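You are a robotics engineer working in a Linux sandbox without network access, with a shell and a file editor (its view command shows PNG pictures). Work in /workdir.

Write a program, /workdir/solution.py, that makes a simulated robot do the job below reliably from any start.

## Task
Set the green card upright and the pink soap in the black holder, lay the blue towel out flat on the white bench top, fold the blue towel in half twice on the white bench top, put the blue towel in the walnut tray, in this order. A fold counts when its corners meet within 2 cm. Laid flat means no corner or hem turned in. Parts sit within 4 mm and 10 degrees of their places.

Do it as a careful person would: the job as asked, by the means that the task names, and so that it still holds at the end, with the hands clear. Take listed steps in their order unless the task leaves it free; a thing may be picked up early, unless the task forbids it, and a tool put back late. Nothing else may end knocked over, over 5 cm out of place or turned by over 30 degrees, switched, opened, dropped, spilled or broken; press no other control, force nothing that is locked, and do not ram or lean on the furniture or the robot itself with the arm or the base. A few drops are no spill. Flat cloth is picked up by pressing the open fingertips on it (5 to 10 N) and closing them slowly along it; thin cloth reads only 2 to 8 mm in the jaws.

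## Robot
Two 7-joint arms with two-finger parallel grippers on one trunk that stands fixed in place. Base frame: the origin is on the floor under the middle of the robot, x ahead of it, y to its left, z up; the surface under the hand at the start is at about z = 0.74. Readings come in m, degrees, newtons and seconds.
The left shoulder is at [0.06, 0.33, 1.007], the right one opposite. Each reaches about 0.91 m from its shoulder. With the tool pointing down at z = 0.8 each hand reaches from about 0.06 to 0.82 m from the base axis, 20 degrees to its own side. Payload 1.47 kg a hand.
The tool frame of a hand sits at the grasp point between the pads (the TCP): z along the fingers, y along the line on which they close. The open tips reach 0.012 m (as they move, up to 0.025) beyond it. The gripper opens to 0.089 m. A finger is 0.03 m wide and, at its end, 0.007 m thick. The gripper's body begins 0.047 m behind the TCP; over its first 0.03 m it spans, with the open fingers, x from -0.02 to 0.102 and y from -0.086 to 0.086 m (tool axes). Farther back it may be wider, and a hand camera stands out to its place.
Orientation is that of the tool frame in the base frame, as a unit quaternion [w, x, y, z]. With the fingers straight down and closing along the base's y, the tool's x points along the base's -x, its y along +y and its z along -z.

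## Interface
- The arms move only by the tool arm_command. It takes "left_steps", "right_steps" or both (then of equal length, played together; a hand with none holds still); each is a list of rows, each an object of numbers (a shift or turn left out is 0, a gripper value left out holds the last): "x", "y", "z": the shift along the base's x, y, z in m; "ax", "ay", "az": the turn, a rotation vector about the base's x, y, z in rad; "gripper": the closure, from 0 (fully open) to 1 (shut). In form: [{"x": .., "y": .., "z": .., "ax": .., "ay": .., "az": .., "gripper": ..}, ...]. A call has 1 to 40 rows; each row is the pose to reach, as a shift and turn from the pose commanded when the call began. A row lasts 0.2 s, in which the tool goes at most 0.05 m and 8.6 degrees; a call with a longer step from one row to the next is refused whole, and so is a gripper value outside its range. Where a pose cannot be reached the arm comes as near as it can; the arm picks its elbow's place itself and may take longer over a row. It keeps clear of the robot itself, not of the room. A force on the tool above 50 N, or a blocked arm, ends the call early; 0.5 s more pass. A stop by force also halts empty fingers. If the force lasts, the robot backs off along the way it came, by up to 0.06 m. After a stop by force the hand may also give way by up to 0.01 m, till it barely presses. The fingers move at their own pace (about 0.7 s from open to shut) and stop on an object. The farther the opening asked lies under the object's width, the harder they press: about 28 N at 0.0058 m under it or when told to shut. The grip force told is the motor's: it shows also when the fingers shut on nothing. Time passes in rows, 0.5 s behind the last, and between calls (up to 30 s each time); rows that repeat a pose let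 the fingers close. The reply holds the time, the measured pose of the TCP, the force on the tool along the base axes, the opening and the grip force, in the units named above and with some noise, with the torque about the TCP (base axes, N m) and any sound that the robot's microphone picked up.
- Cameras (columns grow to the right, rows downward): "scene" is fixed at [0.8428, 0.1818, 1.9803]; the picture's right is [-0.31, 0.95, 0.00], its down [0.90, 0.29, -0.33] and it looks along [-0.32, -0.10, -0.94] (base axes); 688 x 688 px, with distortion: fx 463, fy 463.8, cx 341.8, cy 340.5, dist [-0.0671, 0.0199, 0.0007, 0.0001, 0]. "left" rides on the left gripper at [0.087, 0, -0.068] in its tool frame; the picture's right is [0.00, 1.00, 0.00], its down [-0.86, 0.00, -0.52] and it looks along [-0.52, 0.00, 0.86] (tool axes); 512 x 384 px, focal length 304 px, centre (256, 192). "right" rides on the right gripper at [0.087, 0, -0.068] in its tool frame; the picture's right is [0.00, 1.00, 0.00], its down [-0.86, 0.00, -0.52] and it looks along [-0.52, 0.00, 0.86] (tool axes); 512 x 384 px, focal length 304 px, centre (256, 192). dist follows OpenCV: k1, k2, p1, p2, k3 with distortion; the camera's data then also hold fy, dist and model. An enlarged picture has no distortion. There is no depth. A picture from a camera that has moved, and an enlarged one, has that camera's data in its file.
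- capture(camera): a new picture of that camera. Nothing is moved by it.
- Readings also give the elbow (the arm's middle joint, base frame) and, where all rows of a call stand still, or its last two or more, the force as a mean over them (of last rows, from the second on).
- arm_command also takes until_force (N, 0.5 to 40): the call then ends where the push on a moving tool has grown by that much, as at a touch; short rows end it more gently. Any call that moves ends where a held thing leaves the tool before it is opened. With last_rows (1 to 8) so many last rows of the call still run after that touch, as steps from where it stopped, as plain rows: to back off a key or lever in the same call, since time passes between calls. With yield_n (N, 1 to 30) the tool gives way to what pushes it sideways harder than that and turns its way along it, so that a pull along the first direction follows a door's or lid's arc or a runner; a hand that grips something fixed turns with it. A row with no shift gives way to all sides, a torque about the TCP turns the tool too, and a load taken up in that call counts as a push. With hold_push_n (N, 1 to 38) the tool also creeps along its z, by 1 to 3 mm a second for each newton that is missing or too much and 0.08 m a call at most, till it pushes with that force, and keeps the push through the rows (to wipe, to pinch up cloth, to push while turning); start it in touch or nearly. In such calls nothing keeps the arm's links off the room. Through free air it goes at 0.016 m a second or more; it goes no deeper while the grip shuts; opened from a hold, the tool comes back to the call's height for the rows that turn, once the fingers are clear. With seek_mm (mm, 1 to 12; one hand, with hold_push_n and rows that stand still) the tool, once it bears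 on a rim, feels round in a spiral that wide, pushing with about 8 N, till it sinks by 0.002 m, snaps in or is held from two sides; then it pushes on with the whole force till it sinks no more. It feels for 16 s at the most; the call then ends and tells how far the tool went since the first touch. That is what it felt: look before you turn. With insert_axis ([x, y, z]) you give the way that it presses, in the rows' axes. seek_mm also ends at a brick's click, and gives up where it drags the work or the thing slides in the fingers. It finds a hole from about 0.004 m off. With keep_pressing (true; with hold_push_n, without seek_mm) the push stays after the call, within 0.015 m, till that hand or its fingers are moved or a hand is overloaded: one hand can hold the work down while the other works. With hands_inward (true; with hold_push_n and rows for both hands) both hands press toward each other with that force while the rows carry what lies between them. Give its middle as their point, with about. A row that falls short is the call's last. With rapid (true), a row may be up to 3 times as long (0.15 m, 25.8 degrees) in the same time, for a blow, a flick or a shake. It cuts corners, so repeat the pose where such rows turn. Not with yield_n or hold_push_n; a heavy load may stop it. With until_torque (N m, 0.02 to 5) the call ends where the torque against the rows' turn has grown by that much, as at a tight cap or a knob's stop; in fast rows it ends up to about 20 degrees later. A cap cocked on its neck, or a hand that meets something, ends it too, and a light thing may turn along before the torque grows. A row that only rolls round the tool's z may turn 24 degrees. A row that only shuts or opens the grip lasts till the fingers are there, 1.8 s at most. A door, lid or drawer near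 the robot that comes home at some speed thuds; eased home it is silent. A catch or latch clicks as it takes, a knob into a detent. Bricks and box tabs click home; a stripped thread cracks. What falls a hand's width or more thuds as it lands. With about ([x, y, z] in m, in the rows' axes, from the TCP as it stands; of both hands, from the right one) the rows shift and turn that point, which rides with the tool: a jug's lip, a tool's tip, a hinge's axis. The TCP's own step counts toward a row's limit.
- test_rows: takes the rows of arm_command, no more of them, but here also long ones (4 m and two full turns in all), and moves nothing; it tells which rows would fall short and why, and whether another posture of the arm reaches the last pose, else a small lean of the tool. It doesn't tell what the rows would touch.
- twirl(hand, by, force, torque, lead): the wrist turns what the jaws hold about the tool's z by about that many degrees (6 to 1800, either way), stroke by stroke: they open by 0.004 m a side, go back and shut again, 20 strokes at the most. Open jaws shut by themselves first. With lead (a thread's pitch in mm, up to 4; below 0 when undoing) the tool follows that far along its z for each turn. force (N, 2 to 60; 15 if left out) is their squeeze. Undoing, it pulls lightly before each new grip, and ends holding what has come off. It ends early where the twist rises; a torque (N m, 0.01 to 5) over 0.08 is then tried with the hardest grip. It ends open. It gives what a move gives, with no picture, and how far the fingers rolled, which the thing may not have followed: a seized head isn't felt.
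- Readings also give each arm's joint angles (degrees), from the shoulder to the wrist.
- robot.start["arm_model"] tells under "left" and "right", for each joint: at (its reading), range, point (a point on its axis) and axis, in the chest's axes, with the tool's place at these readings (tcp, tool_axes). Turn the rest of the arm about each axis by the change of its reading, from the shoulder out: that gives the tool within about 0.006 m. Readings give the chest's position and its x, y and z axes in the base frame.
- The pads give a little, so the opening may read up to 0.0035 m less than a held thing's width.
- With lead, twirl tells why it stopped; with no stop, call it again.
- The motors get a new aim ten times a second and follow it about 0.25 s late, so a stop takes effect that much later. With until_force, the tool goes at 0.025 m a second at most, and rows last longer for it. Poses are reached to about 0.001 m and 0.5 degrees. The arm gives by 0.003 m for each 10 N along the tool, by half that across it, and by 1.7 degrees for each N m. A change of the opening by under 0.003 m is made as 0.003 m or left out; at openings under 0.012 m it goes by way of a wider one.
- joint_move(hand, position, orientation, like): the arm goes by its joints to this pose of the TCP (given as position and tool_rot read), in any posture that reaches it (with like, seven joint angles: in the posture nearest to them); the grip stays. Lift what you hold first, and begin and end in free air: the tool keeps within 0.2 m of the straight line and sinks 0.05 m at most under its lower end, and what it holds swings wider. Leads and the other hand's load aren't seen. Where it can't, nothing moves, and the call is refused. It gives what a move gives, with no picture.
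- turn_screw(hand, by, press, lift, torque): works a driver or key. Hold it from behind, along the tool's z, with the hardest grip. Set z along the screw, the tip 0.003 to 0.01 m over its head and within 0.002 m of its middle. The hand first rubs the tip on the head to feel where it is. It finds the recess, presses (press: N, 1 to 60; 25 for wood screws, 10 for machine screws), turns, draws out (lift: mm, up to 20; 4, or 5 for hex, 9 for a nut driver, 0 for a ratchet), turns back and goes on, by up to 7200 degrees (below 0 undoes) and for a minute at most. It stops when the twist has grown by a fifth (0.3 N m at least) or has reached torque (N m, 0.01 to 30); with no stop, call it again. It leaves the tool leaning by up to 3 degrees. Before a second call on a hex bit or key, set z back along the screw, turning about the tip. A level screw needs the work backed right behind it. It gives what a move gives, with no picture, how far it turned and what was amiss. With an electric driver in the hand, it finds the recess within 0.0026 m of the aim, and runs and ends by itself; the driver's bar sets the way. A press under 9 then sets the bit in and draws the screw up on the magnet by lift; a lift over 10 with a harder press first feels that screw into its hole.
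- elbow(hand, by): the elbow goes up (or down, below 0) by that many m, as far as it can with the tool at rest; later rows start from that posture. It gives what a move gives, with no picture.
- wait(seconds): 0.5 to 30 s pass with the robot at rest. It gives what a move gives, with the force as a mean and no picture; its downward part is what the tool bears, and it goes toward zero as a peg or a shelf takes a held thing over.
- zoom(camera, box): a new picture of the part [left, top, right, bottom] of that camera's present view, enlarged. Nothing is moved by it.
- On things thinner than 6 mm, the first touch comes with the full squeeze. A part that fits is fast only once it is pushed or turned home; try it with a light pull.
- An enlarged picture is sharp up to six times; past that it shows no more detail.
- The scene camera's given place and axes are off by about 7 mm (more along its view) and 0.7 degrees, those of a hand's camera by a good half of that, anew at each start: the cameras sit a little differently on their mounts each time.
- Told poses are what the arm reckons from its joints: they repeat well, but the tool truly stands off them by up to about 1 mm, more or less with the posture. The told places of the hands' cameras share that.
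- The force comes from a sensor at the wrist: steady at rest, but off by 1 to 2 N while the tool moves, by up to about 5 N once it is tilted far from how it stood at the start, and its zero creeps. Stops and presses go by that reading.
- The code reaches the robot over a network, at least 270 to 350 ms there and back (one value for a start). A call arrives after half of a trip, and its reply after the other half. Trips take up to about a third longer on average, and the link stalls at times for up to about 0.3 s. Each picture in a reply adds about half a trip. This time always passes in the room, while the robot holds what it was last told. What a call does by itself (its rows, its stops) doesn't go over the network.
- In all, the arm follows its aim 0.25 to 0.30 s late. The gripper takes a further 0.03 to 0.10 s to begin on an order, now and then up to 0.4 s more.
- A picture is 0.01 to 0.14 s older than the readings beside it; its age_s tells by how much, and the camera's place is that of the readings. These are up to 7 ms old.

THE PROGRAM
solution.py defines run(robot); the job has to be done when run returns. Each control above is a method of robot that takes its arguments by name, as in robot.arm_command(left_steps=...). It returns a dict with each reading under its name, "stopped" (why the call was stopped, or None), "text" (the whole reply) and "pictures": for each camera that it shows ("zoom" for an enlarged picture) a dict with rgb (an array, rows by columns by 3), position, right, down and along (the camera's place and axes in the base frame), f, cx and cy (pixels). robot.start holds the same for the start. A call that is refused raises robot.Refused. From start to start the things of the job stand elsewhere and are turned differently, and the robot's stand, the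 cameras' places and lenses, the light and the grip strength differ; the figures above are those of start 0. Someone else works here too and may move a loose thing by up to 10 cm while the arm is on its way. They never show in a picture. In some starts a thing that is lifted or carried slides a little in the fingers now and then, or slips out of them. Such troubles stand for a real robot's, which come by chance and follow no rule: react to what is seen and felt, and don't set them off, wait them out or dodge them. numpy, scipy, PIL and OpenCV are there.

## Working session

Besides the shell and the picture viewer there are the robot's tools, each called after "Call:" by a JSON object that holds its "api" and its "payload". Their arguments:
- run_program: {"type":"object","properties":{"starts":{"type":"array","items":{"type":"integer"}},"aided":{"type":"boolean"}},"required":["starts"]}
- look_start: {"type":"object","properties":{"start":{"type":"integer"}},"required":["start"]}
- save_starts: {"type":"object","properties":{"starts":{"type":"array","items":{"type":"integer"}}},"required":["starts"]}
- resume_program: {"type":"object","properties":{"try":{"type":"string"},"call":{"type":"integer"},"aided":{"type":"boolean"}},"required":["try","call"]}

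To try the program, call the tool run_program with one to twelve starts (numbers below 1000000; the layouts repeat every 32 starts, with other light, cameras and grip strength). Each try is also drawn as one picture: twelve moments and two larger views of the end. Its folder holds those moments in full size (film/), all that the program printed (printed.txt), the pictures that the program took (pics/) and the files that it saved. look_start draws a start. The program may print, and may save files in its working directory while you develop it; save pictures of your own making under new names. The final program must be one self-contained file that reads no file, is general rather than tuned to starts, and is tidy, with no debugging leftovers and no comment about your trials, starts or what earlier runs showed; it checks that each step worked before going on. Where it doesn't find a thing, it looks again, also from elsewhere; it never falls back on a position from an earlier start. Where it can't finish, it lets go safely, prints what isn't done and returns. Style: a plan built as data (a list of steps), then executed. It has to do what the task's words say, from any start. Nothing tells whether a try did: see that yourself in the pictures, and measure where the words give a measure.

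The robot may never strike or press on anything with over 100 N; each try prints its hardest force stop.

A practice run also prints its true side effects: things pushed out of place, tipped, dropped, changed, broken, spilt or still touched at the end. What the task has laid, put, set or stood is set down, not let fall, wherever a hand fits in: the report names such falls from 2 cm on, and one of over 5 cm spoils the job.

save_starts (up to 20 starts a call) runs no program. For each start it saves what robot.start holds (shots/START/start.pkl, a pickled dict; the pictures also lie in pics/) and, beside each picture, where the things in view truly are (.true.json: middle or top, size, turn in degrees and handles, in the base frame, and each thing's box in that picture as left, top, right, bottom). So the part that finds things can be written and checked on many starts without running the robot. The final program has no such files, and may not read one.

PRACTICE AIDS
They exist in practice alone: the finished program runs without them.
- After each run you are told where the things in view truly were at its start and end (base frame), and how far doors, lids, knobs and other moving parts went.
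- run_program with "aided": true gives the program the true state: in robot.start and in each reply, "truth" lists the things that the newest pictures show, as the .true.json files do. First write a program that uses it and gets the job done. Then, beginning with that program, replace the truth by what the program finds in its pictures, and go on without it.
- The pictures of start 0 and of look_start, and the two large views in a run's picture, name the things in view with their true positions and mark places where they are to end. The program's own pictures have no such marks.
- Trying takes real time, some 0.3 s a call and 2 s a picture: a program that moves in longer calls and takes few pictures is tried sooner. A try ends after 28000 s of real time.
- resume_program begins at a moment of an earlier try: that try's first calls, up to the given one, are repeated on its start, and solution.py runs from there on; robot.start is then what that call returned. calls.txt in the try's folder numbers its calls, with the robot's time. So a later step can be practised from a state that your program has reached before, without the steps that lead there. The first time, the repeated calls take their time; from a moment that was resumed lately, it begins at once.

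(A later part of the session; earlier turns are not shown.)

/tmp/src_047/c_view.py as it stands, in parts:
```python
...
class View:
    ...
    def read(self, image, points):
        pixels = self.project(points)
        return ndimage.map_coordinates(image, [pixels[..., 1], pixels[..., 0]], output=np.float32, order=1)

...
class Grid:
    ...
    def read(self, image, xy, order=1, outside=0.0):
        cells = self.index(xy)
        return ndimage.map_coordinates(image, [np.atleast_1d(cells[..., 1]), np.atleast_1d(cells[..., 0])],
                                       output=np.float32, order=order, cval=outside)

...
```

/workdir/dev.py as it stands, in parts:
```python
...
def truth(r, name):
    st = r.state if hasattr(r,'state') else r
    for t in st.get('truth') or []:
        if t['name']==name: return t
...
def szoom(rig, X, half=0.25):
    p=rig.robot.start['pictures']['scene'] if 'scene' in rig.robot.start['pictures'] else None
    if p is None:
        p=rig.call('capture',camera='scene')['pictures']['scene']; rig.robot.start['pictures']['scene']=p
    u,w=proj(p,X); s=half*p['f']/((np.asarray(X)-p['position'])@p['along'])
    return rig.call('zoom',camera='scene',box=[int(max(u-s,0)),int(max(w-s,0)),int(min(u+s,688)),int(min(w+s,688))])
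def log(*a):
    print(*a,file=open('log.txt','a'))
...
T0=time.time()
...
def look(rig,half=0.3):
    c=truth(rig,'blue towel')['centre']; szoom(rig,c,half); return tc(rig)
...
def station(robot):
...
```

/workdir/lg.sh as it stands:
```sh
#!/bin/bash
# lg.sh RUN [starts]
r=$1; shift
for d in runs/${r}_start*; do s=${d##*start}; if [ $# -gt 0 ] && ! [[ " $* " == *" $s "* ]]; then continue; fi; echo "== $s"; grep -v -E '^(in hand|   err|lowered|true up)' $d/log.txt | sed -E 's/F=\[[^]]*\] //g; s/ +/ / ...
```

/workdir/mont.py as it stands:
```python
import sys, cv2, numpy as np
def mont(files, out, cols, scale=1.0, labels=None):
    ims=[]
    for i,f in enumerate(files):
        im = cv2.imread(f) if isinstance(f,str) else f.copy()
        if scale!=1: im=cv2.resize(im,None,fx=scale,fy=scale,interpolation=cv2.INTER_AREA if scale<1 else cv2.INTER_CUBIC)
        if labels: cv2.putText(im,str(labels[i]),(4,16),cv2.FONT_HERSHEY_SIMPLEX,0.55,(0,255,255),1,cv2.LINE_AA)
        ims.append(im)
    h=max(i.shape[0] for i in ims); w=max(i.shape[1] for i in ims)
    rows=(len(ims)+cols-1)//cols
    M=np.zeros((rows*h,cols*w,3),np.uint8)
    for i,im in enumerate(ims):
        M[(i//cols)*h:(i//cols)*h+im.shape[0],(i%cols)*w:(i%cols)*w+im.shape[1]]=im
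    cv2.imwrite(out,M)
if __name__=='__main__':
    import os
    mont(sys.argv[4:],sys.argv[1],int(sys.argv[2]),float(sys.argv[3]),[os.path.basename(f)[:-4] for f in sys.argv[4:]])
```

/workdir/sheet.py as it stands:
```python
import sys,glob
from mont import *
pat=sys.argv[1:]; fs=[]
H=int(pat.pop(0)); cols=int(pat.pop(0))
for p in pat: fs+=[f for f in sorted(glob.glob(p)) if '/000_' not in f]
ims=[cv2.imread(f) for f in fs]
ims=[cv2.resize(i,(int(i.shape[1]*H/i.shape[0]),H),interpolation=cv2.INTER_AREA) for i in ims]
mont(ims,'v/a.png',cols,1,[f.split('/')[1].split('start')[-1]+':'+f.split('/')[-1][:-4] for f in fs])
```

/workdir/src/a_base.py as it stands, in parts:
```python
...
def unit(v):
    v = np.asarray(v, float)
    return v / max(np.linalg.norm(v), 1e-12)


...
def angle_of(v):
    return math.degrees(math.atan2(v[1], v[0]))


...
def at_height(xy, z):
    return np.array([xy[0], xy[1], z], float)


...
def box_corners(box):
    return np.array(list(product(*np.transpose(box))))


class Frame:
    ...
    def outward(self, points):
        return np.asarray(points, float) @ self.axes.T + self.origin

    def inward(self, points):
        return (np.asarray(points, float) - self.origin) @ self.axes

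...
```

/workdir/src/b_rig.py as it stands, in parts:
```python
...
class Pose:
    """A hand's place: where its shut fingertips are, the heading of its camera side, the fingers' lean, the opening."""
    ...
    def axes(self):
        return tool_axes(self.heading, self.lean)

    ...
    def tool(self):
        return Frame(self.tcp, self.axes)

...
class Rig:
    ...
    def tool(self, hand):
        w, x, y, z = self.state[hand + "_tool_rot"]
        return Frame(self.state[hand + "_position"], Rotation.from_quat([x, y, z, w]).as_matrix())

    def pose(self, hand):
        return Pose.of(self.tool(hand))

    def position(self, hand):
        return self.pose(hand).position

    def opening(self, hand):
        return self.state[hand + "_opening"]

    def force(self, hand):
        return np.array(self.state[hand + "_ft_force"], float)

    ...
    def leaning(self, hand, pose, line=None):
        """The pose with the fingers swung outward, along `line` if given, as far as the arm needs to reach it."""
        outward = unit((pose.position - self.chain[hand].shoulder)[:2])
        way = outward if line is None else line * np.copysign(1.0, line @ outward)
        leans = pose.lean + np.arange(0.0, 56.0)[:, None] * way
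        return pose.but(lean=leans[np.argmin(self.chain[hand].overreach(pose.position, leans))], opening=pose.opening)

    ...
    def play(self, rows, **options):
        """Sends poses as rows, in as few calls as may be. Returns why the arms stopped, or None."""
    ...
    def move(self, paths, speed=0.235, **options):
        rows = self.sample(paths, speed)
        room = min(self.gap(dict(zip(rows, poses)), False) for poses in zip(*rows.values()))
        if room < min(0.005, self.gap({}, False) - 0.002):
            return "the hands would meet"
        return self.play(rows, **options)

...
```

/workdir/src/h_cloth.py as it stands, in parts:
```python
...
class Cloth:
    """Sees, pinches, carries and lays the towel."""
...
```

```bash
cd /workdir; W=175 ./lg.sh 048 | grep -v -E '^ site|^seated|^ close' | sed -E 's/[lr]: p=\[ ?0.(3|299|301) +-?0.5[12][0-9]* +(1\.|0.999|1.001) *\] o=0.0[0-9]*//; s/stopped in row [0-9]* //g; s/the force on the tool changed by as muc?h?//'
```

```text
== 35
[122 rt175] CK 58 parts done
[122 rt180] look 60 area 0.30 open 0.3 | 0.7 #2 d5
[136.5 rt206] pinched lean [0]  r: p=[0.384 0.158 0.743] o=0.0044
[154 rt297] look 69 area 0.44 open 0.47 | 0.6 #0 d29 | 0.7 #3 d6 | 2.1 #1 d86
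 second 1.8 [np.float64(7.5), np.float64(7.6), np.float64(1.8), np.float64(4.3), np.float64(8.5), np.float64(11.0)]
[165.9 rt354] pinched lean [0] l: p=[0.377 0.102 0.743] o=0.0044 r: p=[ 0.223 -0. 0.78 ] o=0.0041
[191.9 rt495] stretched 0.250 (right hand):  l: p=[0.373 0.136 1.19 ] o=0.0032 r: p=[ 0.372 -0.114 1.189] o=0.0041
[205 rt542] look 83 area 0.94 open 0.96 | 0.0 #2 d2 | 0.0 #1 d17 | 0.1 #0 d14 | 0.6 #3 d4
 corners [[0.301, 0.176, 0.743], [0.299, -0.119, 0.743], [0.698, -0.128, 0.743], [0.705, 0.16, 0.751]] open 0.96 top 0.751 edges [0.295 0.399 0.288 0.404]
[205 rt542] CK 83 spread
[205 rt545] look 84 area 0.94 open 0.96 | 0.0 #0 d14 | 0.0 #1 d17 | 0.1 #3 d5 | 0.3 #2 d3
[217.2 rt583] pinched lean [0, 0] l: p=[0.297 0.157 0.744] o=0.0128 r: p=[ 0.293 -0.1 0.745] o=0.0104
[225.2 rt628] stretched 0.262 (right hand):  l: p=[0.373 0.14 1.19 ] o=0.0124 r: p=[ 0.372 -0.121 1.19 ] o=0.0048
[241 rt687] look 97 area 0.92 open 0.94 | 0.0 #3 d6 | 0.5 #2 d1 | 3.1 #1 d26 | 4.6 #0 d31
 corners [[0.671, 0.157, 0.762], [0.676, -0.137, 0.749], [0.296, -0.144, 0.747], [0.29, 0.153, 0.743]] open 0.94 top 0.762 edges [0.294 0.38 0.297 0.381]
[241 rt687] CK 97 spread
[241 rt689] look 98 area 0.92 open 0.94 | 0.0 #2 d1 | 0.0 #3 d6 | 3.1 #1 d26 | 4.6 #0 d31
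[254.2 rt713] pinched lean [0, 0] l: p=[0.307 0.134 0.744] o=0.0048 r: p=[ 0.309 -0.121 0.744] o=0.0027
[260.8 rt745] stretched 0.260 (right hand):  l: p=[0.373 0.141 1.189] o=0.0048 r: p=[ 0.373 -0.12 1.19 ] o=0.0027
[275 rt803] look 111 area 0.95 open 0.96 | 0.0 #2 d2 | 0.1 #1 d16 | 0.1 #0 d13 | 0.3 #3 d5
 corners [[0.309, 0.199, 0.743], [0.28, -0.098, 0.743], [0.686, -0.132, 0.745], [0.711, 0.157, 0.751]] open 0.96 top 0.752 edges [0.298 0.407 0.29 0.404]
[275 rt803] CK 111 spread
== 41
[115 rt160] CK 59 parts done
[115 rt165] look 61 area 0.26 open 0.27 | 1.2 #2 d2 | 1.7 #0 d77
[128.8 rt195] pinched lean [0] l: p=[0.675 0.418 0.746] o=0.0032 
[140 rt254] look 69 area 0.38 open 0.42 | 1.2 #1 d2 | 3.0 #0 d2 | 4.7 #0 d93
 second 12.4 [np.float64(193.6), np.float64(12.4), np.float64(55.9), np.float64(12.4), np.float64(16.6), np.float64(14.0)]
[157.1 rt332] pinched lean [8] l: p=[0.314 0.54 0.78 ] o=0.0032 r: p=[0.545 0.222 0.748] o=0.0
[157.1 rt332] trouble the fingers hold no cloth l: p=[0.314 0.54 0.78 ] o=0.0032 r: p=[0.545 0.222 0.748] o=0.0
[179 rt431] look 79 area 0.33 open 0.37 | 4.3 #0 d1 | 4.4 #0 d90 | 4.4 #1 d53
 second 13.5 [np.float64(15.6), np.float64(16.1), np.float64(15.6), np.float64(13.5), np.float64(101.2), np.float64(19.2)]
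[196.3 rt507] pinched lean [3] l: p=[0.314 0.54 0.78 ] o=0.0032 r: p=[0.473 0.247 0.745] o=0.0065
[210.4 rt579] stretched 0.461 (left hand):  l: p=[0.564 0.542 1.19 ] o=0.0032 r: p=[0.444 0.096 1.19 ] o=0.0047
[225 rt650] look 90 area 0.48 open 0.53 | 0.0 #0 d5 | 0.2 #3 d2 | 0.3 #1 d4 | 4.7 #0 d96
 second 0.7 [np.float64(4.7), np.float64(6.2), np.float64(0.7), np.float64(2.5), np.float64(5.2), np.float64(6.6), np.float64(30.0), np.float64(29.8)]
[236.9 rt699] pinched lean [0] l: p=[0.415 0.139 0.766] o=0.0032 r: p=[0.557 0.038 0.749] o=0.0029
[243.7 rt731] trouble (right hand): the held thing left the tool (right hand): the held thing left the tool; the comm l: p=[0.53 0.416 1.19
[259 rt808] look 101 area 0.41 open 0.44 | 0.3 #0 d2 | 1.9 #1 d1 | 3.4 #3 d3 | 5.7 #0 d81
 second 10.5 [np.float64(18.0), np.float64(77.4), np.float64(11.2), np.float64(10.5), np.float64(165.4), np.float64(11.7)]
[271.4 rt866] pinched lean [22] l: p=[0.314 0.54 0.78 ] o=0.0025 r: p=[0.517 0.254 0.75 ] o=0.004
[280.7 rt913] stretched 0.410 (right hand):  l: p=[0.557 0.517 1.189] o=0.0025 r: p=[0.45 0.12 1.189] o=0.004
[297 rt1003] look 113 area 0.37 open 0.41 | 2.5 #1 d19
 second 24.2 [np.float64(25.2), np.float64(24.2)]
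[315 rt1100] look 117 area 0.36 open 0.38 | 1.4 #0 d2 | 4.5 #1 d2 | 5.1 #1 d79
 second 10.3 [np.float64(10.3), np.float64(55.8), np.float64(174.2), np.float64(38.7)]
[331.1 rt1183] pinched lean [9] l: p=[0.314 0.539 0.78 ] o=0.0025 r: p=[0.572 0.207 0.746] o=0.0014
[331.1 rt1183] trouble the fingers hold no cloth l: p=[0.314 0.539 0.78 ] o=0.0025 r: p=[0.572 0.207 0.746] o=0.0014
[335.7 rt1201] TROUBLE no short hem of the towel could be taken l: p=[0.314 0.539 0.78 ] o=0.0025 r: p=[0.571 0.207 0.865] o=0.0396
[359 rt1307] look 129 area 0.25 open 0.27 | 0.6 #0 d3 | 5.3 #1 d81 | 5.3 #1 d2
[377.0 rt1356] pinched lean [7]  r: p=[0.547 0.217 0.746] o=0.0076
[388 rt1399] look 137 area 0.35 open 0.36 | 3.2 #2 d9 | 4.4 #3 d17
 second 10.6 [np.float64(12.8), np.float64(10.6), np.float64(15.2), np.float64(26.1)]
[401.5 rt1441] pinched lean [0] l: p=[ 0.611 -0.035 0.749] o=0.0047 r: p=[ 0.194 -0.014 0.78 ] o=0.0043
[414.9 rt1492] stretched 0.501 (right hand):  l: p=[0.568 0.561 1.191] o=0.0047 r: p=[0.44 0.077 1.19 ] o=0.0043
[427 rt1544] look 148 area 0.01 open 0.11
[430.2 rt1556] trouble the blue towel is not to be seen l: p=[0.2 0.52 1.1 ] o=0.0396 r: p=[0.329 0.177 0.76 ] o=0.0043
[446 rt1604] look 156 area 0.42 open 0.44 | 0.1 #3 d4 | 2.2 #2 d89
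 second 4.4 [np.float64(4.4), np.float64(7.0), np.float64(12.6), np.float64(21.7)]
[462.9 rt1663] pinched lean [0] l: p=[ 0.55 -0.005 0.749] o=0.0032 r: p=[ 0.194 -0.013 0.78 ] o=0.004
[470.0 rt1689] trouble (left hand): the held thing left the tool (left hand): the held thing left the tool; the comma l: p=[0.571 0.146 0.9
[486 rt1741] look 167 area 0.37 open 0.37 | 2.9 #2 d63 | 5.3 #2 d39
 second 11.9 [np.float64(11.9), np.float64(12.4)]
[497.9 rt1786] pinched lean [0] l: p=[ 0.616 -0.049 0.751] o=0.005 r: p=[ 0.195 -0.014 0.781] o=0.0043
[510.5 rt1832] stretched 0.471 (right hand):  l: p=[0.565 0.546 1.19 ] o=0.0043 r: p=[0.443 0.092 1.189] o=0.004
[524 rt1881] look 178 area 0.39 open 0.4 | 0.1 #3 d3 | 0.3 #1 d2 | 4.7 #2 d6
 second 0.9 [np.float64(42.2), np.float64(13.4), np.float64(2.8), np.float64(0.9), np.float64(15.7), np.float64(16.0)]
[533.4 rt1915] pinched lean [0] l: p=[0.458 0.4 0.745] o=0.0065 r: p=[0.331 0.202 0.761] o=0.004
[541.5 rt1947] stretched 0.265 (right hand):  l: p=[0.539 0.447 1.19 ] o=0.0032 r: p=[0.469 0.191 1.19 ] o=0.004
[560 rt1985] look 190 area 1.00 open 1.0 | 0.1 #2 d3 | 0.1 #3 d2 | 0.1 #1 d4 | 0.4 #0 d3
 corners [[0.786, 0.095, 0.743], [0.846, 0.379, 0.745], [0.409, 0.46, 0.743], [0.355, 0.168, 0.749]] open 1.0 top 0.749 edges [0.29 0.444 0.297 0.437]
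[560 rt1985] CK 190 spread
== 52
TROUBLE (left hand): the held thing left the tool
[126 rt191] CK 70 parts done
[126 rt195] look 72 area 0.35 open 0.34 | 0.1 #2 d1 | 4.1 #3 d3 | 4.5 #0 d39 | 5.3 #3 d39
[140.8 rt227] pinched lean [0] l: p=[ 0.527 -0.052 0.747] o=0.0071 
[151 rt287] look 80 area 0.43 open 0.44 | 0.1 #2 d2 | 0.2 #3 d2
 second 6.2 [np.float64(6.6), np.float64(6.2), np.float64(32.0), np.float64(10.1)]
[156.3 rt311] trouble a corner of the towel is not where it was l: p=[ 0.211 -0.046 0.779] o=0.0061 r: p=[ 0.55 -0.095 0.841] o=0.0401
[174 rt398] look 87 area 0.01 open 0.15
[174 rt407] look 89 area 0.07 open 0.12
 second 99 []
[193 rt497] look 94 area 0.38 open 0.4 | 0.0 #2 d2 | 5.3 #3 d20
 second 6.2 [np.float64(6.4), np.float64(6.2)]
[208.8 rt575] pinched lean [0] l: p=[ 0.211 -0.047 0.781] o=0.0051 r: p=[ 0.6 -0.084 0.744] o=0.0061
[229.4 rt676] stretched 0.452 (right hand):  l: p=[0.52 0.17 1.19] o=0.0051 r: p=[ 0.521 -0.282 1.191] o=0.0027
[242 rt729] look 107 area 0.01 open 0.1
[245.0 rt743] trouble the blue towel is not to be seen l: p=[0.2 0.52 1.099] o=0.0401 r: p=[ 0.371 -0.158 0.76 ] o=0.0027
[263 rt841] look 115 area 0.39 open 0.4 | 5.3 #3 d3 | 5.9 #0 d74
 second 99 []
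[281 rt925] look 119 area 0.48 open 0.49 | 0.4 #1 d5 | 3.6 #0 d24
 second 5.1 [np.float64(7.2), np.float64(5.1), np.float64(13.1), np.float64(13.6)]
[296.6 rt998] pinched lean [5] l: p=[ 0.599 -0.144 0.745] o=0.0065 r: p=[ 0.222 -0.056 0.78 ] o=0.0024
[324.0 rt1145] stretched 0.428 (left hand):  l: p=[0.52 0.157 1.19 ] o=0.0065 r: p=[ 0.52 -0.271 1.191] o=0.0024
[336 rt1204] look 133 area 0.90 open 0.88 | 0.0 #1 d2 | 0.0 #3 d4 | 0.0 #0 d1
 second 6.1 [np.float64(33.4), np.float64(33.5), np.float64(8.9), np.float64(8.2), np.float64(6.1), np.float64(6.6)]
[351.4 rt1272] pinched lean [0] l: p=[0.609 0.283 0.744] o=0.0037 r: p=[ 0.372 -0.134 0.759] o=0.0024
[353.8 rt1284] TROUBLE no short hem of the towel could be taken l: p=[0.607 0.283 0.845] o=0.0031 r: p=[ 0.372 -0.135 0.85 ] o=0.0024
Traceback (most recent call last):
 File "solution.py", line 17, in run
 try: S.spread()
 ~~~~~~~~^^
 File "/workdir/src/i_flat.py", line 148, in spread
 raise Trouble("no short hem of the towel could be taken")
<run_path>.Trouble: no short hem of the towel could be taken

During handling of the above exception, another exception occurred:

Traceback (most recent call last):
 File "solution.py", line 19, in run
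 show(st.rig,'TROUBLE '+str(e)); c.put_down(); continue
 ~~~~~~~~~~^^
 File "/workdir/src/h_cloth.py", line 173, in put_down
 self.carry([(site.outward((x, 0.0, z)), site.yaw, span) for x, z in ((0.05, self.edge()[0][2] - TOP), (-0.05, 0.035))])
 ~~~~~~~~~~^^^^^^^^^^^^^^^^^^^^^^^^^^^^^^^^^^^^^^^^^^^^^^^^^^^^^^^^^^^^^^^^^^^^^^^^^^^^^^^^^^^^^^^^^^^^^^^^^^^^^^^^^^^^^
 File "/workdir/src/h_cloth.py", line 202, in carry
 self.rig.go({h: [poses[h] for poses in path] for h in self.holding}, speed)
 ~~~~~~~~~~~^^^^^^^^^^^^^^^^^^^^^^^^^^^^^^^^^^^^^^^^^^^^^^^^^^^^^^^^^^^^^^^^
 File "/workdir/src/b_rig.py", line 198, in go
 raise Trouble(stopped or "an arm fell short")
<run_path>.Trouble: (left hand): the held thing left the tool

== 57
[96 rt141] CK 56 parts done
[96 rt146] look 58 area 0.27 open 0.28 | 0.8 #2 d6 | 5.8 #2 d83
[112.4 rt177] pinched lean [0]  r: p=[0.578 0.107 0.746] o=0.0039
[128 rt254] look 67 area 0.38 open 0.4 | 0.3 #0 d6 | 3.1 #1 d5 | 5.3 #3 d5
 second 4.8 [np.float64(6.8), np.float64(4.8), np.float64(12.5), np.float64(10.2)]
[138.6 rt307] pinched lean [0] l: p=[0.645 0.101 0.745] o=0.0043 r: p=[0.215 0.016 0.781] o=0.0035
[167.8 rt455] stretched 0.519 l: p=[0.435 0.275 1.19 ] o=0.0043 r: p=[ 0.435 -0.244 1.19 ] o=0.0031
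[180 rt516] look 81 area 0.51 open 0.56 | 0.2 #1 d2 | 0.3 #3 d6
 second 0.9 [np.float64(34.8), np.float64(24.8), np.float64(2.7), np.float64(0.9)]
[190.6 rt560] pinched lean [0] l: p=[0.453 0.092 0.744] o=0.0047 r: p=[ 0.276 -0.059 0.761] o=0.0031
[198.1 rt599] stretched 0.259 (left hand):  l: p=[0.435 0.146 1.189] o=0.0047 r: p=[ 0.435 -0.113 1.19 ] o=0.0031
[212 rt646] look 92 area 0.99 open 0.99 | 0.0 #1 d7 | 0.2 #0 d6 | 0.2 #2 d2 | 2.6 #3 d4
 corners [[0.326, 0.172, 0.743], [0.323, -0.125, 0.743], [0.761, -0.13, 0.743], [0.77, 0.159, 0.743]] open 0.99 top 0.75 edges [0.297 0.438 0.289 0.444]
[212 rt646] CK 92 spread
```

```bash
cd /workdir; python3 sheet.py 260 7 'runs/048_start*/o_*.png'
```

```text
(no output)
```

View /workdir/v/a.png

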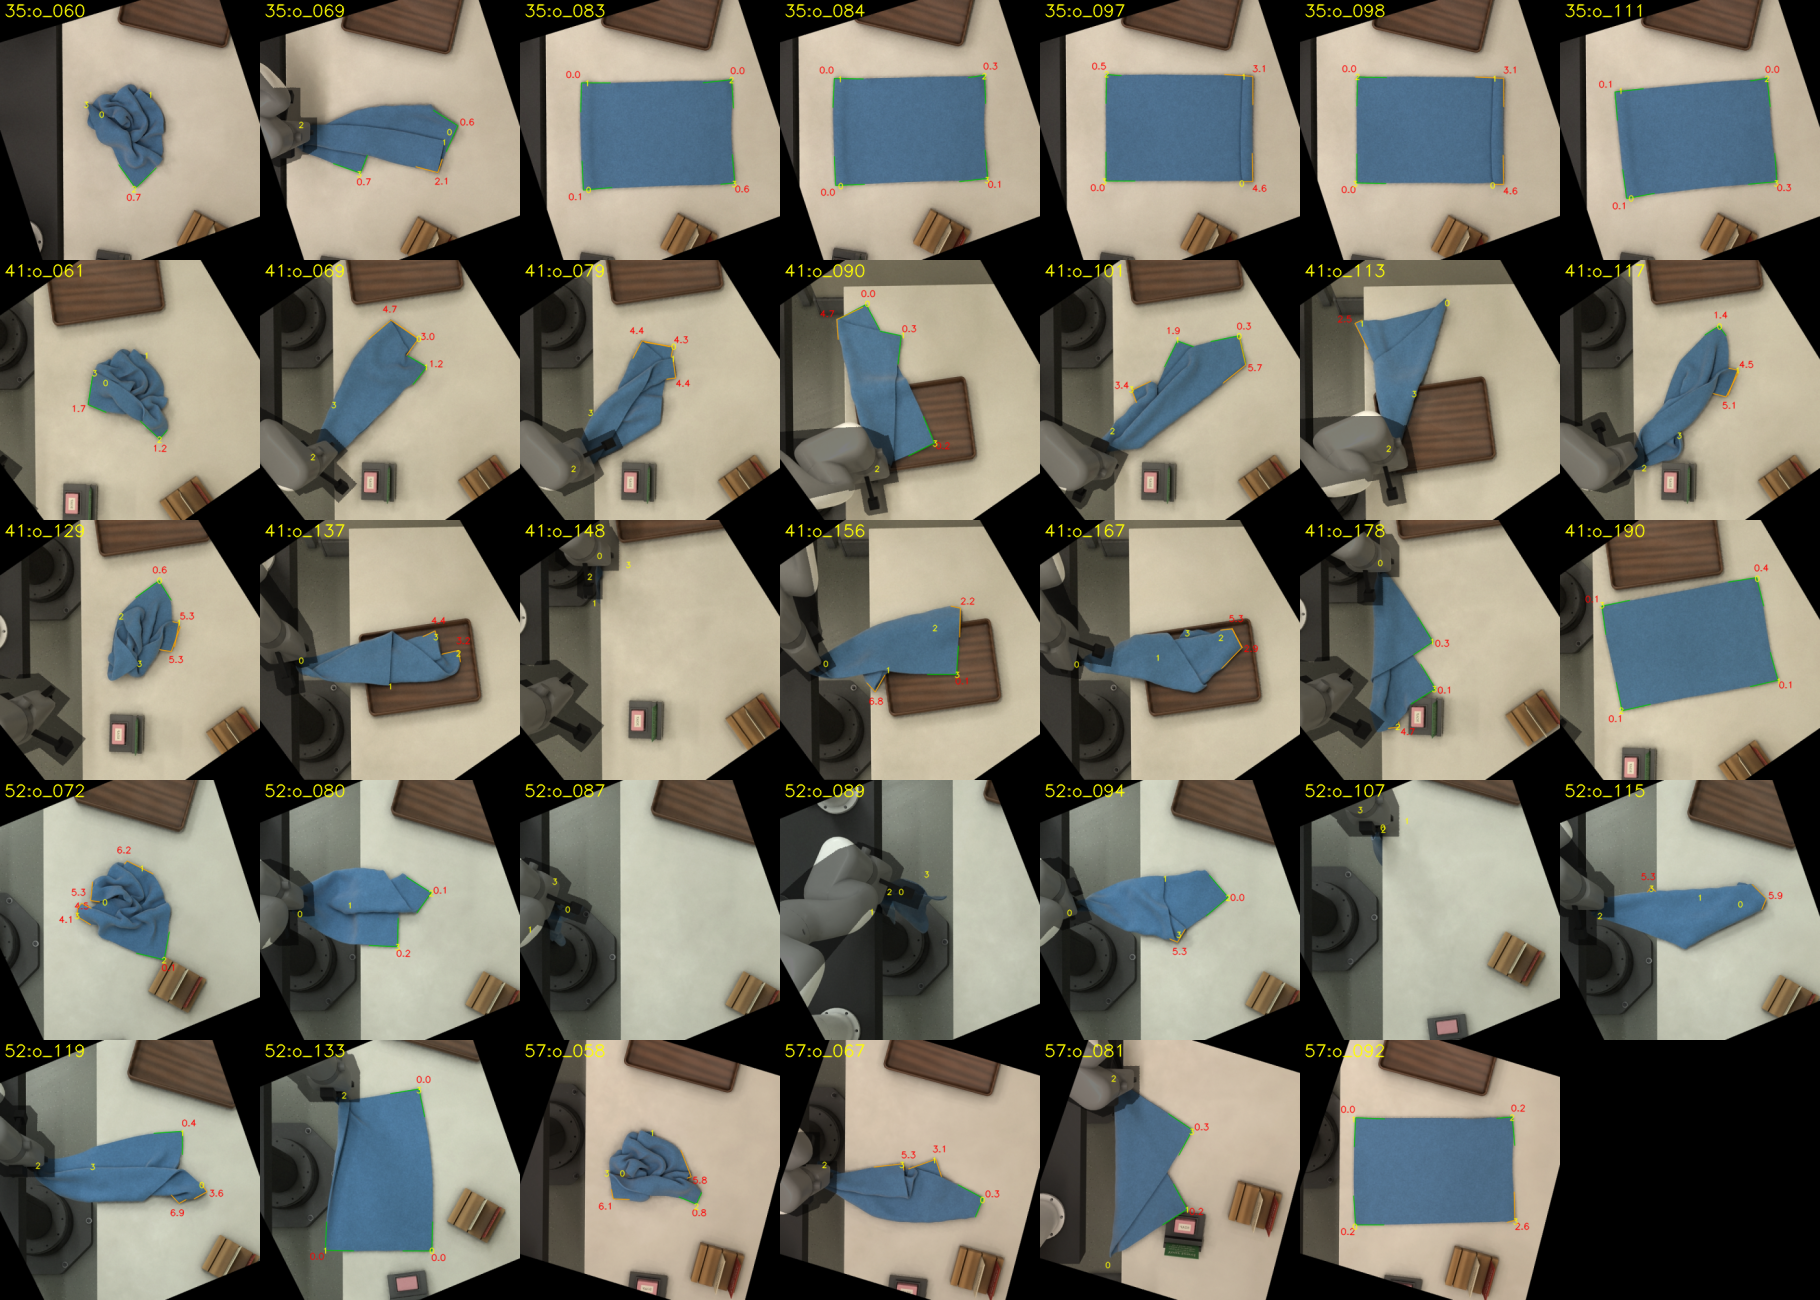

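```bash
cd /workdir; python3 sheet.py 220 8 'runs/048_start41/c_*.png' 'runs/048_start52/c_*.png'; grep -E "close|pinched|trouble" runs/048_start41/log.txt | cut -c1-70 | sed -E 's/ +/ /g'; grep -E "site" runs/048_start41/log.txt | head -12
```

```text
 close 63 left doubt 0.5 moved [1. 2.] #2 d0.7
[128.8 rt195] pinched lean [0] l: p=[0.675 0.418 0.746] F=[-0.6 -0.1 
 close 71 right doubt 3.0 moved [ 1. -1.] #0 d0.8
[157.1 rt332] pinched lean [8] l: p=[0.314 0.54 0.78 ] F=[ 0.3 -0.3 
[157.1 rt332] trouble the fingers hold no cloth l: p=[0.314 0.54 0.7
 close 81 right doubt 6.7 moved [-2. 1.] #0 d90.9
[196.3 rt507] pinched lean [3] l: p=[0.314 0.54 0.78 ] F=[ 0. -0.3 
 close 92 right doubt 0.1 moved [1. 5.] #3 d3.6
[236.9 rt699] pinched lean [0] l: p=[0.415 0.139 0.766] F=[ 0.1 1.1 
[243.7 rt731] trouble stopped in row 20 (right hand): the held thing l
 close 103 right doubt 3.2 moved [ 2. -0.] #1 d2.1
[271.4 rt866] pinched lean [22] l: p=[0.314 0.54 0.78 ] F=[ 0.2 -0.4
 close 119 right doubt 1.1 moved [ 0. -2.] #0 d3.7
[331.1 rt1183] pinched lean [9] l: p=[0.314 0.539 0.78 ] F=[ 0.5 -0.4
[331.1 rt1183] trouble the fingers hold no cloth l: p=[0.314 0.539 0.
 close 131 right doubt 0.4 moved [ 1. -2.] #0 d3.3
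[377.0 rt1356] pinched lean [7] l: p=[0.301 0.52 1.001] F=[ 0.1 -0.1
 close 139 left doubt 5.5 moved [-4. 7.] #2 d5.1
[401.5 rt1441] pinched lean [0] l: p=[ 0.611 -0.035 0.749] F=[1. 0.
[430.2 rt1556] trouble the blue towel is not to be seen l: p=[0.2 0.
 close 158 left doubt 0.0 moved [1. 1.] #3 d2.3
[462.9 rt1663] pinched lean [0] l: p=[ 0.55 -0.005 0.749] F=[ 0.7 -
[470.0 rt1689] trouble stopped in row 22 (left hand): the held thing l
 close 169 left doubt 5.6 moved [-2. 17.] #2 d70.1
[497.9 rt1786] pinched lean [0] l: p=[ 0.616 -0.049 0.751] F=[0.9 0.
 close 180 left doubt 0.3 moved [-1. -0.] #1 d1.2
[533.4 rt1915] pinched lean [0] l: p=[0.458 0.4 0.745] F=[-0.1 -1. 
  site 0.44 0.29 0.44 -15 [0.6  0.29]
  site 0.5 0.26 2.41 -45 [0.49 0.36]
  site 0.5 0.26 2.41 -45 [0.49 0.36]
  site 0.31 0.5 1.26 -10 [ 0.51 -0.11]
  site 0.31 0.33 1.82 -10 [ 0.51 -0.09]
  site 0.31 0.39 1.44 -10 [ 0.5 -0.1]
  site 0.31 0.5 0.85 0 [0.47 0.44]
  site 0.31 0.33 0.26 -10 [0.5  0.32]
  site 0.31 0.39 0.32 0 [0.47 0.34]
  site 0.5 0.26 2.41 -45 [0.49 0.36]
  site 0.31 0.45 1.24 -10 [ 0.51 -0.11]
  site 0.31 0.33 1.82 -10 [ 0.51 -0.09]
```

View /workdir/v/a.png

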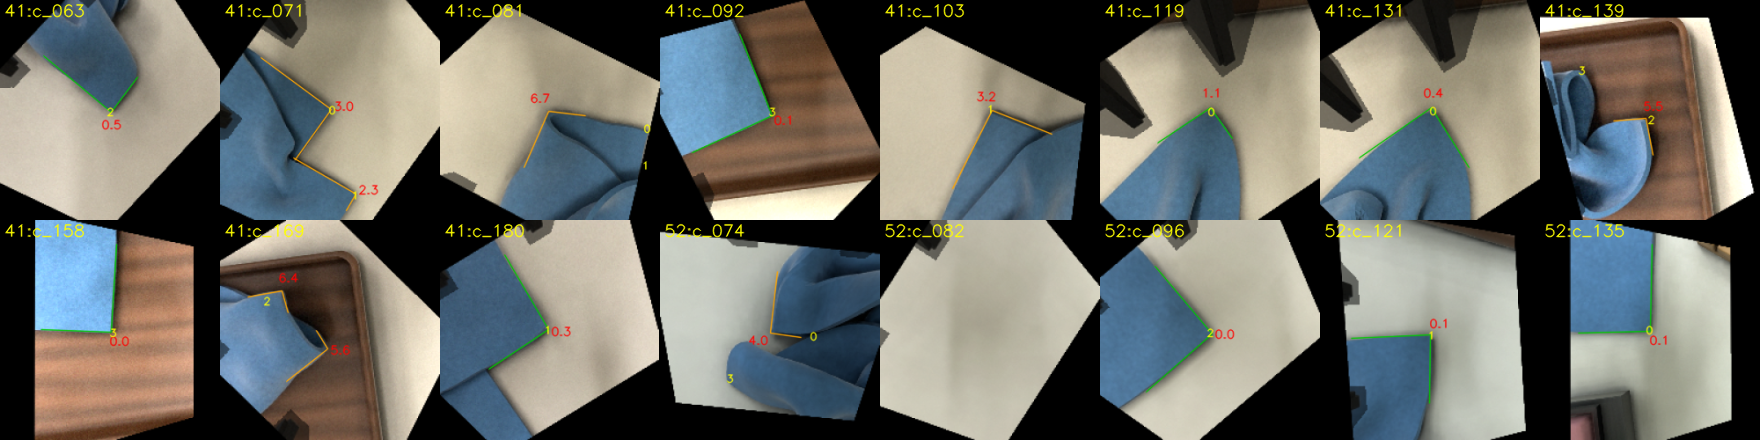

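```bash
cd /workdir; cp solution.py /tmp/harness_flat.py; cat > solution.py <<'EOF'
exec(open('/workdir/dev.py').read())
def run(robot):
    try:
        st,fresh=station(robot); c=Cloth(st); rig=st.rig
        V=[(0.04,0.014,0.019,6,0,4),(0.055,0.022,0.019,6,0,4),(0.055,0.022,0.019,10,0,8),(0.04,0.026,0.019,8,0,4),(0.04,0.014,0.019,6,20,4),(0.055,0.022,0.024,8,20,6),(0.04,0.014,0.03,9,0,8),(0.07,0.03,0.022,8,0,8),(0.055,0.022,0.024,8,-20,6),(0.04,0.014,0.019,6,0,4)]
        szoom(rig,[0.5,0,0.74],0.35)
        for op,ins,al,F,lean,n in V:
            C=np.array(truth(rig,'blue towel')['own_corners'])[:,:2]
            P={}
            for h,i,j,k in (('left',0,1,3),('right',1,0,2)):
                hem=unit(C[j]-C[i]); side=unit(C[k]-C[i]); side=unit(side-hem*(side@hem))
                P[h]=Pose(at_height(C[i]+al*hem+ins*side,TOP+0.008+0.012*abs(np.sin(np.radians(lean)))),angle_of(hem)+180,hem*lean,op)
            rig.move({h:[p.but(z=TOP+0.06,opening=op),p] for h,p in P.items()})
            rows={h:[rig.pose(h).but(opening=op*s) for s in [1]*4+list(np.linspace(1,0,n+1)[1:])] for h in P}
            rig.play(rows,hold_push_n=F)
            o0=[rig.opening(h) for h in HANDS]
            Q={h:rig.pose(h) for h in P}
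            rig.move({h:[q.but(z=TOP+0.06)] for h,q in Q.items()},0.15)
            for h in HANDS: st.eyes.look(h,rig.tool(h).outward(box_corners([(-0.05,-0.06,0.0),(0.05,0.06,0.05)])))
            C3=np.array(truth(rig,'blue towel')['own_corners'])
            rel=[(rig.tool(h).inward(C3[i])*1000-[0,0,25]).round() for h,i in (('left',0),('right',1))]
            o1=[rig.opening(h) for h in HANDS]; f0=[rig.force(h) for h in HANDS]
            d=at_height(unit(C[0]-C[1]),0)
            s=rig.move({h:[q.but(d*SIDE[h]*0.03,z=TOP+0.06)] for h,q in Q.items()},0.02,until_force=7)
            log((op,ins,al,F,lean,n),'o',o0,o1,[rig.opening(h) for h in HANDS],'corner',*rel,'F',[round(float((rig.force(h)-f)@d),1) for h,f in zip(HANDS,f0)],'moved %.3f'%(np.linalg.norm(rig.position('left')-rig.position('right'))-np.linalg.norm(Q['left'].position-Q['right'].position)),str(s)[14:60])
            rig.move({h:[q.but(-at_height(side*0.012,0),z=TOP+0.014),q.but(-at_height(side*0.012,0),z=TOP+0.014,opening=op),q.but(z=TOP+0.014,opening=op),q.but(z=TOP+0.07)] for h,q in Q.items()},0.15)
            szoom(rig,[0.5,0,0.74],0.35); t=truth(rig,'blue towel'); log('    rt%.0f'%(time.time()-T0),t['own_corners'][:2],t['lies_open'])
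    except Exception: log(traceback.format_exc())
EOF
```

```text
(no output)
```

Call:
{"api": "resume_program", "payload": {"try": "048_start57", "call": 92, "aided": true}}

```text
start 57: the program ran to its end; ended at 402 s after 80 calls; force stops 0; side effects: gt towel on the floor; picture: runs/049_start57/film.png
truly, at the start (base frame, m): black holder middle [0.454, 0.364, 0.755], turned 7.0 degrees; green card middle [0.608, 0.286, 0.783], turned -75.0 degrees; pink soap middle [0.418, 0.2, 0.749], turned -164.0 degrees; blue towel middle [0.457, 0.03, 0.761], its own corners [[0.387, 0.034, 0.743], [0.47, -0.077, 0.743], [0.591, 0.126, 0.743], [0.344, 0.035, 0.766]], 28% lying open; white bench top top [0.629, 0.0, 0.74], turned -90.0 degrees; tray top [0.563, -0.332, 0.745], turned -75.0 degrees; cream card middle [0.648, 0.297, 0.783], turned -75.0 degrees; oak card rack middle [0.649, 0.297, 0.751], turned -75.0 degrees; red card middle [0.689, 0.309, 0.783], turned -75.0 degrees; walnut tray middle [0.563, -0.332, 0.752], turned -75.0 degrees
truly, at the end (base frame, m): black holder middle [0.454, 0.364, 0.755], turned 7.0 degrees; green card middle [0.45, 0.398, 0.791], turned 7.0 degrees; pink soap middle [0.456, 0.346, 0.765], turned -173.0 degrees; blue towel middle [0.255, 0.026, 0.03], its own corners [[0.29, 0.151, 0.008], [0.318, -0.123, 0.003], [0.24, -0.096, 0.046], [0.281, 0.168, 0.027]], 21% lying open; white bench top top [0.629, 0.0, 0.74], turned -90.0 degrees; tray top [0.563, -0.332, 0.745], turned -75.0 degrees; walnut tray middle [0.563, -0.332, 0.752], turned -75.0 degrees; cream card middle [0.649, 0.297, 0.783], turned -75.0 degrees; oak card rack middle [0.649, 0.298, 0.751], turned -75.0 degrees
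```

```bash
cd /workdir; cat runs/049*/log.txt | sed -E 's/ +/ /g'; python3 sheet.py 200 7 'runs/049*/pics/*.png'; ls runs/049*/pics/*.png | wc -l
```

```text
resumed /workdir/runs/048_start57/ck_92.pkl
(0.04, 0.014, 0.019, 6, 0, 4) o [0.0039, 0.0027] [0.0035, 0.0023] [0.0035, 0.0] corner [18. 1. 2.] [18. 0. 1.] F [1.1, 0.0] moved 0.031 5 (right hand): the held thing left the tool;
 rt501 [[0.31, 0.187, 0.743], [0.293, -0.095, 0.744]] 0.98
(0.055, 0.022, 0.019, 6, 0, 4) o [0.0055, 0.0066] [0.0051, 0.0062] [0.0051, 0.0059] corner [19. -1. -4.] [19. 2. -2.] F [-2.7, 2.5] moved 0.020 6 (right hand): the force on the tool changed
 rt557 [[0.283, 0.193, 0.743], [0.266, -0.097, 0.736]] 1.0
(0.055, 0.022, 0.019, 10, 0, 8) o [0.0074, 0.0363] [0.0051, 0.0304] [0.0051, 0.03] corner [20. -1. -3.] [13. 2. 18.] F [-4.2, 3.9] moved 0.015 5 (left hand): the force on the tool changed 
 rt731 [[0.262, 0.196, 0.712], [0.263, -0.09, 0.684]] 0.94
(0.04, 0.026, 0.019, 8, 0, 4) o [0.0035, 0.0047] [0.0035, 0.0047] [0.0031, 0.0047] corner [ 20. -12. 33.] [26. 11. 57.] F [-4.0, 4.5] moved 0.019 5 (left hand): the force on the tool changed 
 rt792 [[0.279, 0.18, 0.681], [0.272, -0.081, 0.738]] 0.88
(0.04, 0.014, 0.019, 6, 20, 4) o [0.0059, 0.0097] [0.0043, 0.009] [0.0043, 0.009] corner [ 48. -20. 57.] [21. -1. 4.] F [-3.1, 3.4] moved 0.011 4 (right hand): the force on the tool changed
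 rt886 [[0.265, 0.187, 0.635], [0.264, -0.098, 0.611]] 0.77
(0.055, 0.022, 0.024, 8, 20, 6) o [0.0047, 0.0059] [0.0047, 0.0043] [0.0047, 0.0043] corner [ 68. -10. 94.] [ 76. 11. 121.] F [-3.7, 3.5] moved 0.012 4 (left hand): the force on the tool changed 
 rt933 [[0.264, 0.189, 0.592], [0.275, -0.102, 0.569]] 0.67
(0.04, 0.014, 0.03, 9, 0, 8) o [0.0062, 0.0062] [0.0047, 0.0047] [0.0, 0.0047] corner [ 20. -7. 163.] [ 39. 7. 173.] F [1.5, -0.6] moved 0.030 4 (left hand): the held thing left the tool; 
 rt989 [[0.263, 0.139, 0.512], [0.261, -0.148, 0.519]] 0.52
(0.07, 0.03, 0.022, 8, 0, 8) o [0.0082, 0.0031] [0.0043, 0.0] [0.0043, 0.0] corner [ 63. -65. 222.] [-127. 23. 330.] F [-0.7, 0.2] moved 0.060 
 rt1045 [[0.29, 0.151, 0.008], [0.318, -0.123, 0.003]] 0.21
(0.055, 0.022, 0.024, 8, -20, 6) o [0.0, 0.0] [0.0, 0.0] [0.0, 0.0] corner [ 37. -4. 792.] [ -4. -24. 797.] F [-0.1, -0.1] moved 0.059 
 rt1081 [[0.29, 0.151, 0.008], [0.318, -0.123, 0.003]] 0.21
(0.04, 0.014, 0.019, 6, 0, 4) o [0.0, 0.0] [0.0, 0.0] [0.0, 0.0] corner [ 17. 14. 792.] [ 19. -12. 796.] F [-0.1, -0.2] moved 0.060 
 rt1116 [[0.29, 0.151, 0.008], [0.318, -0.123, 0.003]] 0.21
32
```

```bash
cd /workdir; cat > solution.py <<'EOF'
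exec(open('/workdir/dev.py').read())
def run(robot):
    try:
        st,fresh=station(robot); c=Cloth(st); rig=st.rig
        V=[(0.055,0.022,0.019,6,0,4),(0.055,0.022,0.019,6,0,4),(0.05,0.02,0.019,6,0,4),(0.04,0.026,0.019,8,0,4),(0.055,0.022,0.024,6,20,4),(0.04,0.014,0.019,9,0,8),(0.055,0.022,0.024,9,-25,4),(0.065,0.027,0.019,6,0,4),(0.05,0.032,0.019,6,0,4),(0.05,0.022,0.019,8,0,2)]
        szoom(rig,[0.5,0,0.74],0.35)
        for q,(op,ins,al,F,lean,n) in enumerate(V):
            C=np.array(truth(rig,'blue towel')['own_corners'])[:,:2]
            if C[:,0].min()<0.288: log('off'); far=True
            else: far=q%2==0
            I=(('left',3,2,0),('right',2,3,1)) if far else (('left',0,1,3),('right',1,0,2))
            P={}
            for h,i,j,k in I:
                hem=unit(C[j]-C[i]); side=unit(C[k]-C[i]); side=unit(side-hem*(side@hem))
                P[h]=rig.leaning(h,Pose(at_height(C[i]+al*hem+ins*side,TOP+0.008),angle_of(hem)+180,hem*abs(lean)*np.sign(lean),op),hem)
                P[h].position[2]+=0.012*abs(P[h].axes[2,0])
            rig.move({h:[rig.leaning(h,p.but(z=TOP+0.07,opening=op)),p] for h,p in P.items()})
            rows={h:[rig.pose(h).but(opening=op*s) for s in [1]*4+list(np.linspace(1,0,n+1)[1:])] for h in P}
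            t0=rig.state['clock']; rig.play(rows,hold_push_n=F); dt=rig.state['clock']-t0
            o0=[rig.opening(h) for h in HANDS]
            Q={h:rig.pose(h) for h in P}
            rig.move({h:[rig.leaning(h,q.but(z=TOP+0.05))] for h,q in Q.items()},0.15)
            st.eyes.look('right',rig.tool('right').outward(box_corners([(-0.05,-0.06,0.0),(0.05,0.06,0.05)])))
            C3=np.array(truth(rig,'blue towel')['own_corners'])
            rel=[(rig.tool(h).inward(C3[i])*1000-[0,0,25]).round() for h,i,_,_ in I]
            o1=[rig.opening(h) for h in HANDS]; f0=[rig.force(h) for h in HANDS]
            d=at_height(unit(C[0]-C[1]),0)
            s=rig.move({h:[rig.leaning(h,q.but(d*SIDE[h]*0.025,z=TOP+0.05))] for h,q in Q.items()},0.025,until_force=7)
            log('far' if far else 'near',(op,ins,al,F,lean,n),[round(np.linalg.norm(p.lean)) for p in P.values()],'dt %.1f o'%dt,o0,o1,[rig.opening(h) for h in HANDS],'corner',*rel,'F',[round(float((rig.force(h)-f)@d),1) for h,f in zip(HANDS,f0)],'moved %.3f'%(np.linalg.norm(rig.position('left')-rig.position('right'))-np.linalg.norm(Q['left'].position-Q['right'].position)),str(s)[14:60])
            rig.move({h:[q.but(z=TOP+0.014),q.but(z=TOP+0.014,opening=op),q.but(z=TOP+0.014,opening=op),q.but(z=TOP+0.014,opening=op),rig.leaning(h,q.but(z=TOP+0.07))] for h,q in Q.items()},0.15)
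            szoom(rig,[0.5,0,0.74],0.35); t=truth(rig,'blue towel'); log('    rt%.0f'%(time.time()-T0),((np.array(t['own_corners'])[:,:2]-C)*1000).round().astype(int).tolist(),t['lies_open'])
            if t['lies_open']<0.9: break
    except Exception: log(traceback.format_exc())
EOF
```

```text
(no output)
```

Call:
{"api": "resume_program", "payload": {"try": "048_start57", "call": 92, "aided": true}}

```text
start 57: the program ran to its end; ended at 386 s after 71 calls; force stops 0; side effects: none; picture: runs/050_start57/film.png
truly, at the start (base frame, m): black holder middle [0.454, 0.364, 0.755], turned 7.0 degrees; green card middle [0.608, 0.286, 0.783], turned -75.0 degrees; pink soap middle [0.418, 0.2, 0.749], turned -164.0 degrees; blue towel middle [0.457, 0.03, 0.761], its own corners [[0.387, 0.034, 0.743], [0.47, -0.077, 0.743], [0.591, 0.126, 0.743], [0.344, 0.035, 0.766]], 28% lying open; white bench top top [0.629, 0.0, 0.74], turned -90.0 degrees; tray top [0.563, -0.332, 0.745], turned -75.0 degrees; cream card middle [0.648, 0.297, 0.783], turned -75.0 degrees; oak card rack middle [0.649, 0.297, 0.751], turned -75.0 degrees; red card middle [0.689, 0.309, 0.783], turned -75.0 degrees; walnut tray middle [0.563, -0.332, 0.752], turned -75.0 degrees
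truly, at the end (base frame, m): black holder middle [0.454, 0.364, 0.755], turned 7.0 degrees; green card middle [0.45, 0.398, 0.791], turned 7.0 degrees; pink soap middle [0.456, 0.346, 0.765], turned -173.0 degrees; blue towel middle [0.541, 0.029, 0.744], its own corners [[0.326, 0.184, 0.743], [0.316, -0.108, 0.744], [0.757, -0.127, 0.744], [0.772, 0.157, 0.743]], 98% lying open; white bench top top [0.629, 0.0, 0.74], turned -90.0 degrees; tray top [0.563, -0.332, 0.745], turned -75.0 degrees; cream card middle [0.649, 0.297, 0.783], turned -75.0 degrees; oak card rack middle [0.649, 0.298, 0.751], turned -75.0 degrees; walnut tray middle [0.563, -0.332, 0.752], turned -75.0 degrees; red card middle [0.689, 0.309, 0.783], turned -75.0 degrees
```

```bash
cd /workdir; cat runs/050*/log.txt | sed -E 's/ +/ /g'; python3 sheet.py 200 7 'runs/050*/pics/*.png'
```

```text
resumed /workdir/runs/048_start57/ck_92.pkl
far (0.055, 0.022, 0.019, 6, 0, 4) [14, 10] dt 8.5 o [0.0059, 0.0066] [0.0043, 0.0059] [0.0043, 0.0059] corner [20. 1. -3.] [18. -1. -2.] F [-2.3, 3.2] moved 0.019 6 (left hand): the force on the tool changed 
 rt55 [[25, 7], [18, 8], [21, -1], [17, 2]] 1.0
near (0.055, 0.022, 0.019, 6, 0, 4) [0, 0] dt 8.4 o [0.0066, 0.0074] [0.0059, 0.0062] [0.0059, 0.0059] corner [17. -2. 0.] [17. 1. -4.] F [-3.1, 3.0] moved 0.008 3 (right hand): the force on the tool changed
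 rt109 [[-29, 0], [-23, 6], [-22, 1], [-24, 7]] 1.0
far (0.05, 0.02, 0.019, 6, 0, 4) [6, 11] dt 8.4 o [0.0059, 0.0066] [0.0047, 0.0047] [0.0047, 0.0047] corner [18. 1. -4.] [19. -1. -3.] F [-2.3, 2.8] moved 0.007 5 (left hand): the force on the tool changed 
 rt161 [[23, 1], [24, -5], [23, 3], [23, 0]] 1.0
near (0.04, 0.026, 0.019, 8, 0, 4) [0, 0] dt 3.9 o [0.0039, 0.0039] [0.0039, 0.0039] [0.0035, 0.0035] corner [16. -4. 9.] [18. 12. 15.] F [-3.1, 2.8] moved 0.009 4 (left hand): the force on the tool changed 
 rt194 [[-28, -11], [-29, -2], [-33, -7], [-29, -3]] 0.99
far (0.055, 0.022, 0.024, 6, 20, 4) [20, 20] dt 8.9 o [0.0059, 0.0051] [0.0047, 0.0047] [0.0047, 0.0047] corner [ 20. 1. -10.] [24. -2. -2.] F [-2.5, 2.6] moved 0.010 5 (right hand): the force on the tool changed
 rt242 [[30, 10], [20, 3], [21, 3], [24, -3]] 1.0
near (0.04, 0.014, 0.019, 9, 0, 8) [0, 0] dt 9.4 o [0.0062, 0.0062] [0.0062, 0.0059] [0.0062, 0.0043] corner [21. -1. 2.] [19. 2. 1.] F [-1.3, 0.7] moved 0.016 4 (left hand): the force on the tool changed 
 rt294 [[-26, -2], [-22, 2], [-22, -1], [-20, 1]] 1.0
far (0.055, 0.022, 0.024, 9, -25, 4) [4, 3] dt 4.2 o [0.0062, 0.0059] [0.0047, 0.0051] [0.0047, 0.0051] corner [22. 1. -8.] [24. -2. -1.] F [-2.9, 2.8] moved 0.009 5 (left hand): the force on the tool changed 
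 rt334 [[31, 9], [21, 4], [23, -2], [33, -3]] 1.0
near (0.065, 0.027, 0.019, 6, 0, 4) [0, 0] dt 4.4 o [0.014, 0.0082] [0.014, 0.0051] [0.014, 0.0051] corner [18. -3. 0.] [19. 2. -2.] F [-3.4, 3.2] moved 0.012 4 (left hand): the force on the tool changed 
 rt370 [[-32, -4], [-26, 3], [-23, 2], [-30, 7]] 1.0
far (0.05, 0.032, 0.019, 6, 0, 4) [0, 0] dt 8.1 o [0.0062, 0.0059] [0.0059, 0.0047] [0.0059, 0.0047] corner [18. 9. 18.] [ 17. -13. 15.] F [-2.8, 2.4] moved 0.008 4 (right hand): the force on the tool changed
 rt416 [[32, 2], [30, -3], [-6, 5], [6, -8]] 0.92
near (0.05, 0.022, 0.019, 8, 0, 2) [0, 0] dt 3.0 o [0.0055, 0.0055] [0.0051, 0.0051] [0.0051, 0.0051] corner [20. -1. 0.] [20. 1. -2.] F [-3.0, 3.2] moved 0.010 4 (left hand): the force on the tool changed 
 rt448 [[-26, 0], [-20, 1], [14, 0], [2, -2]] 0.98
```

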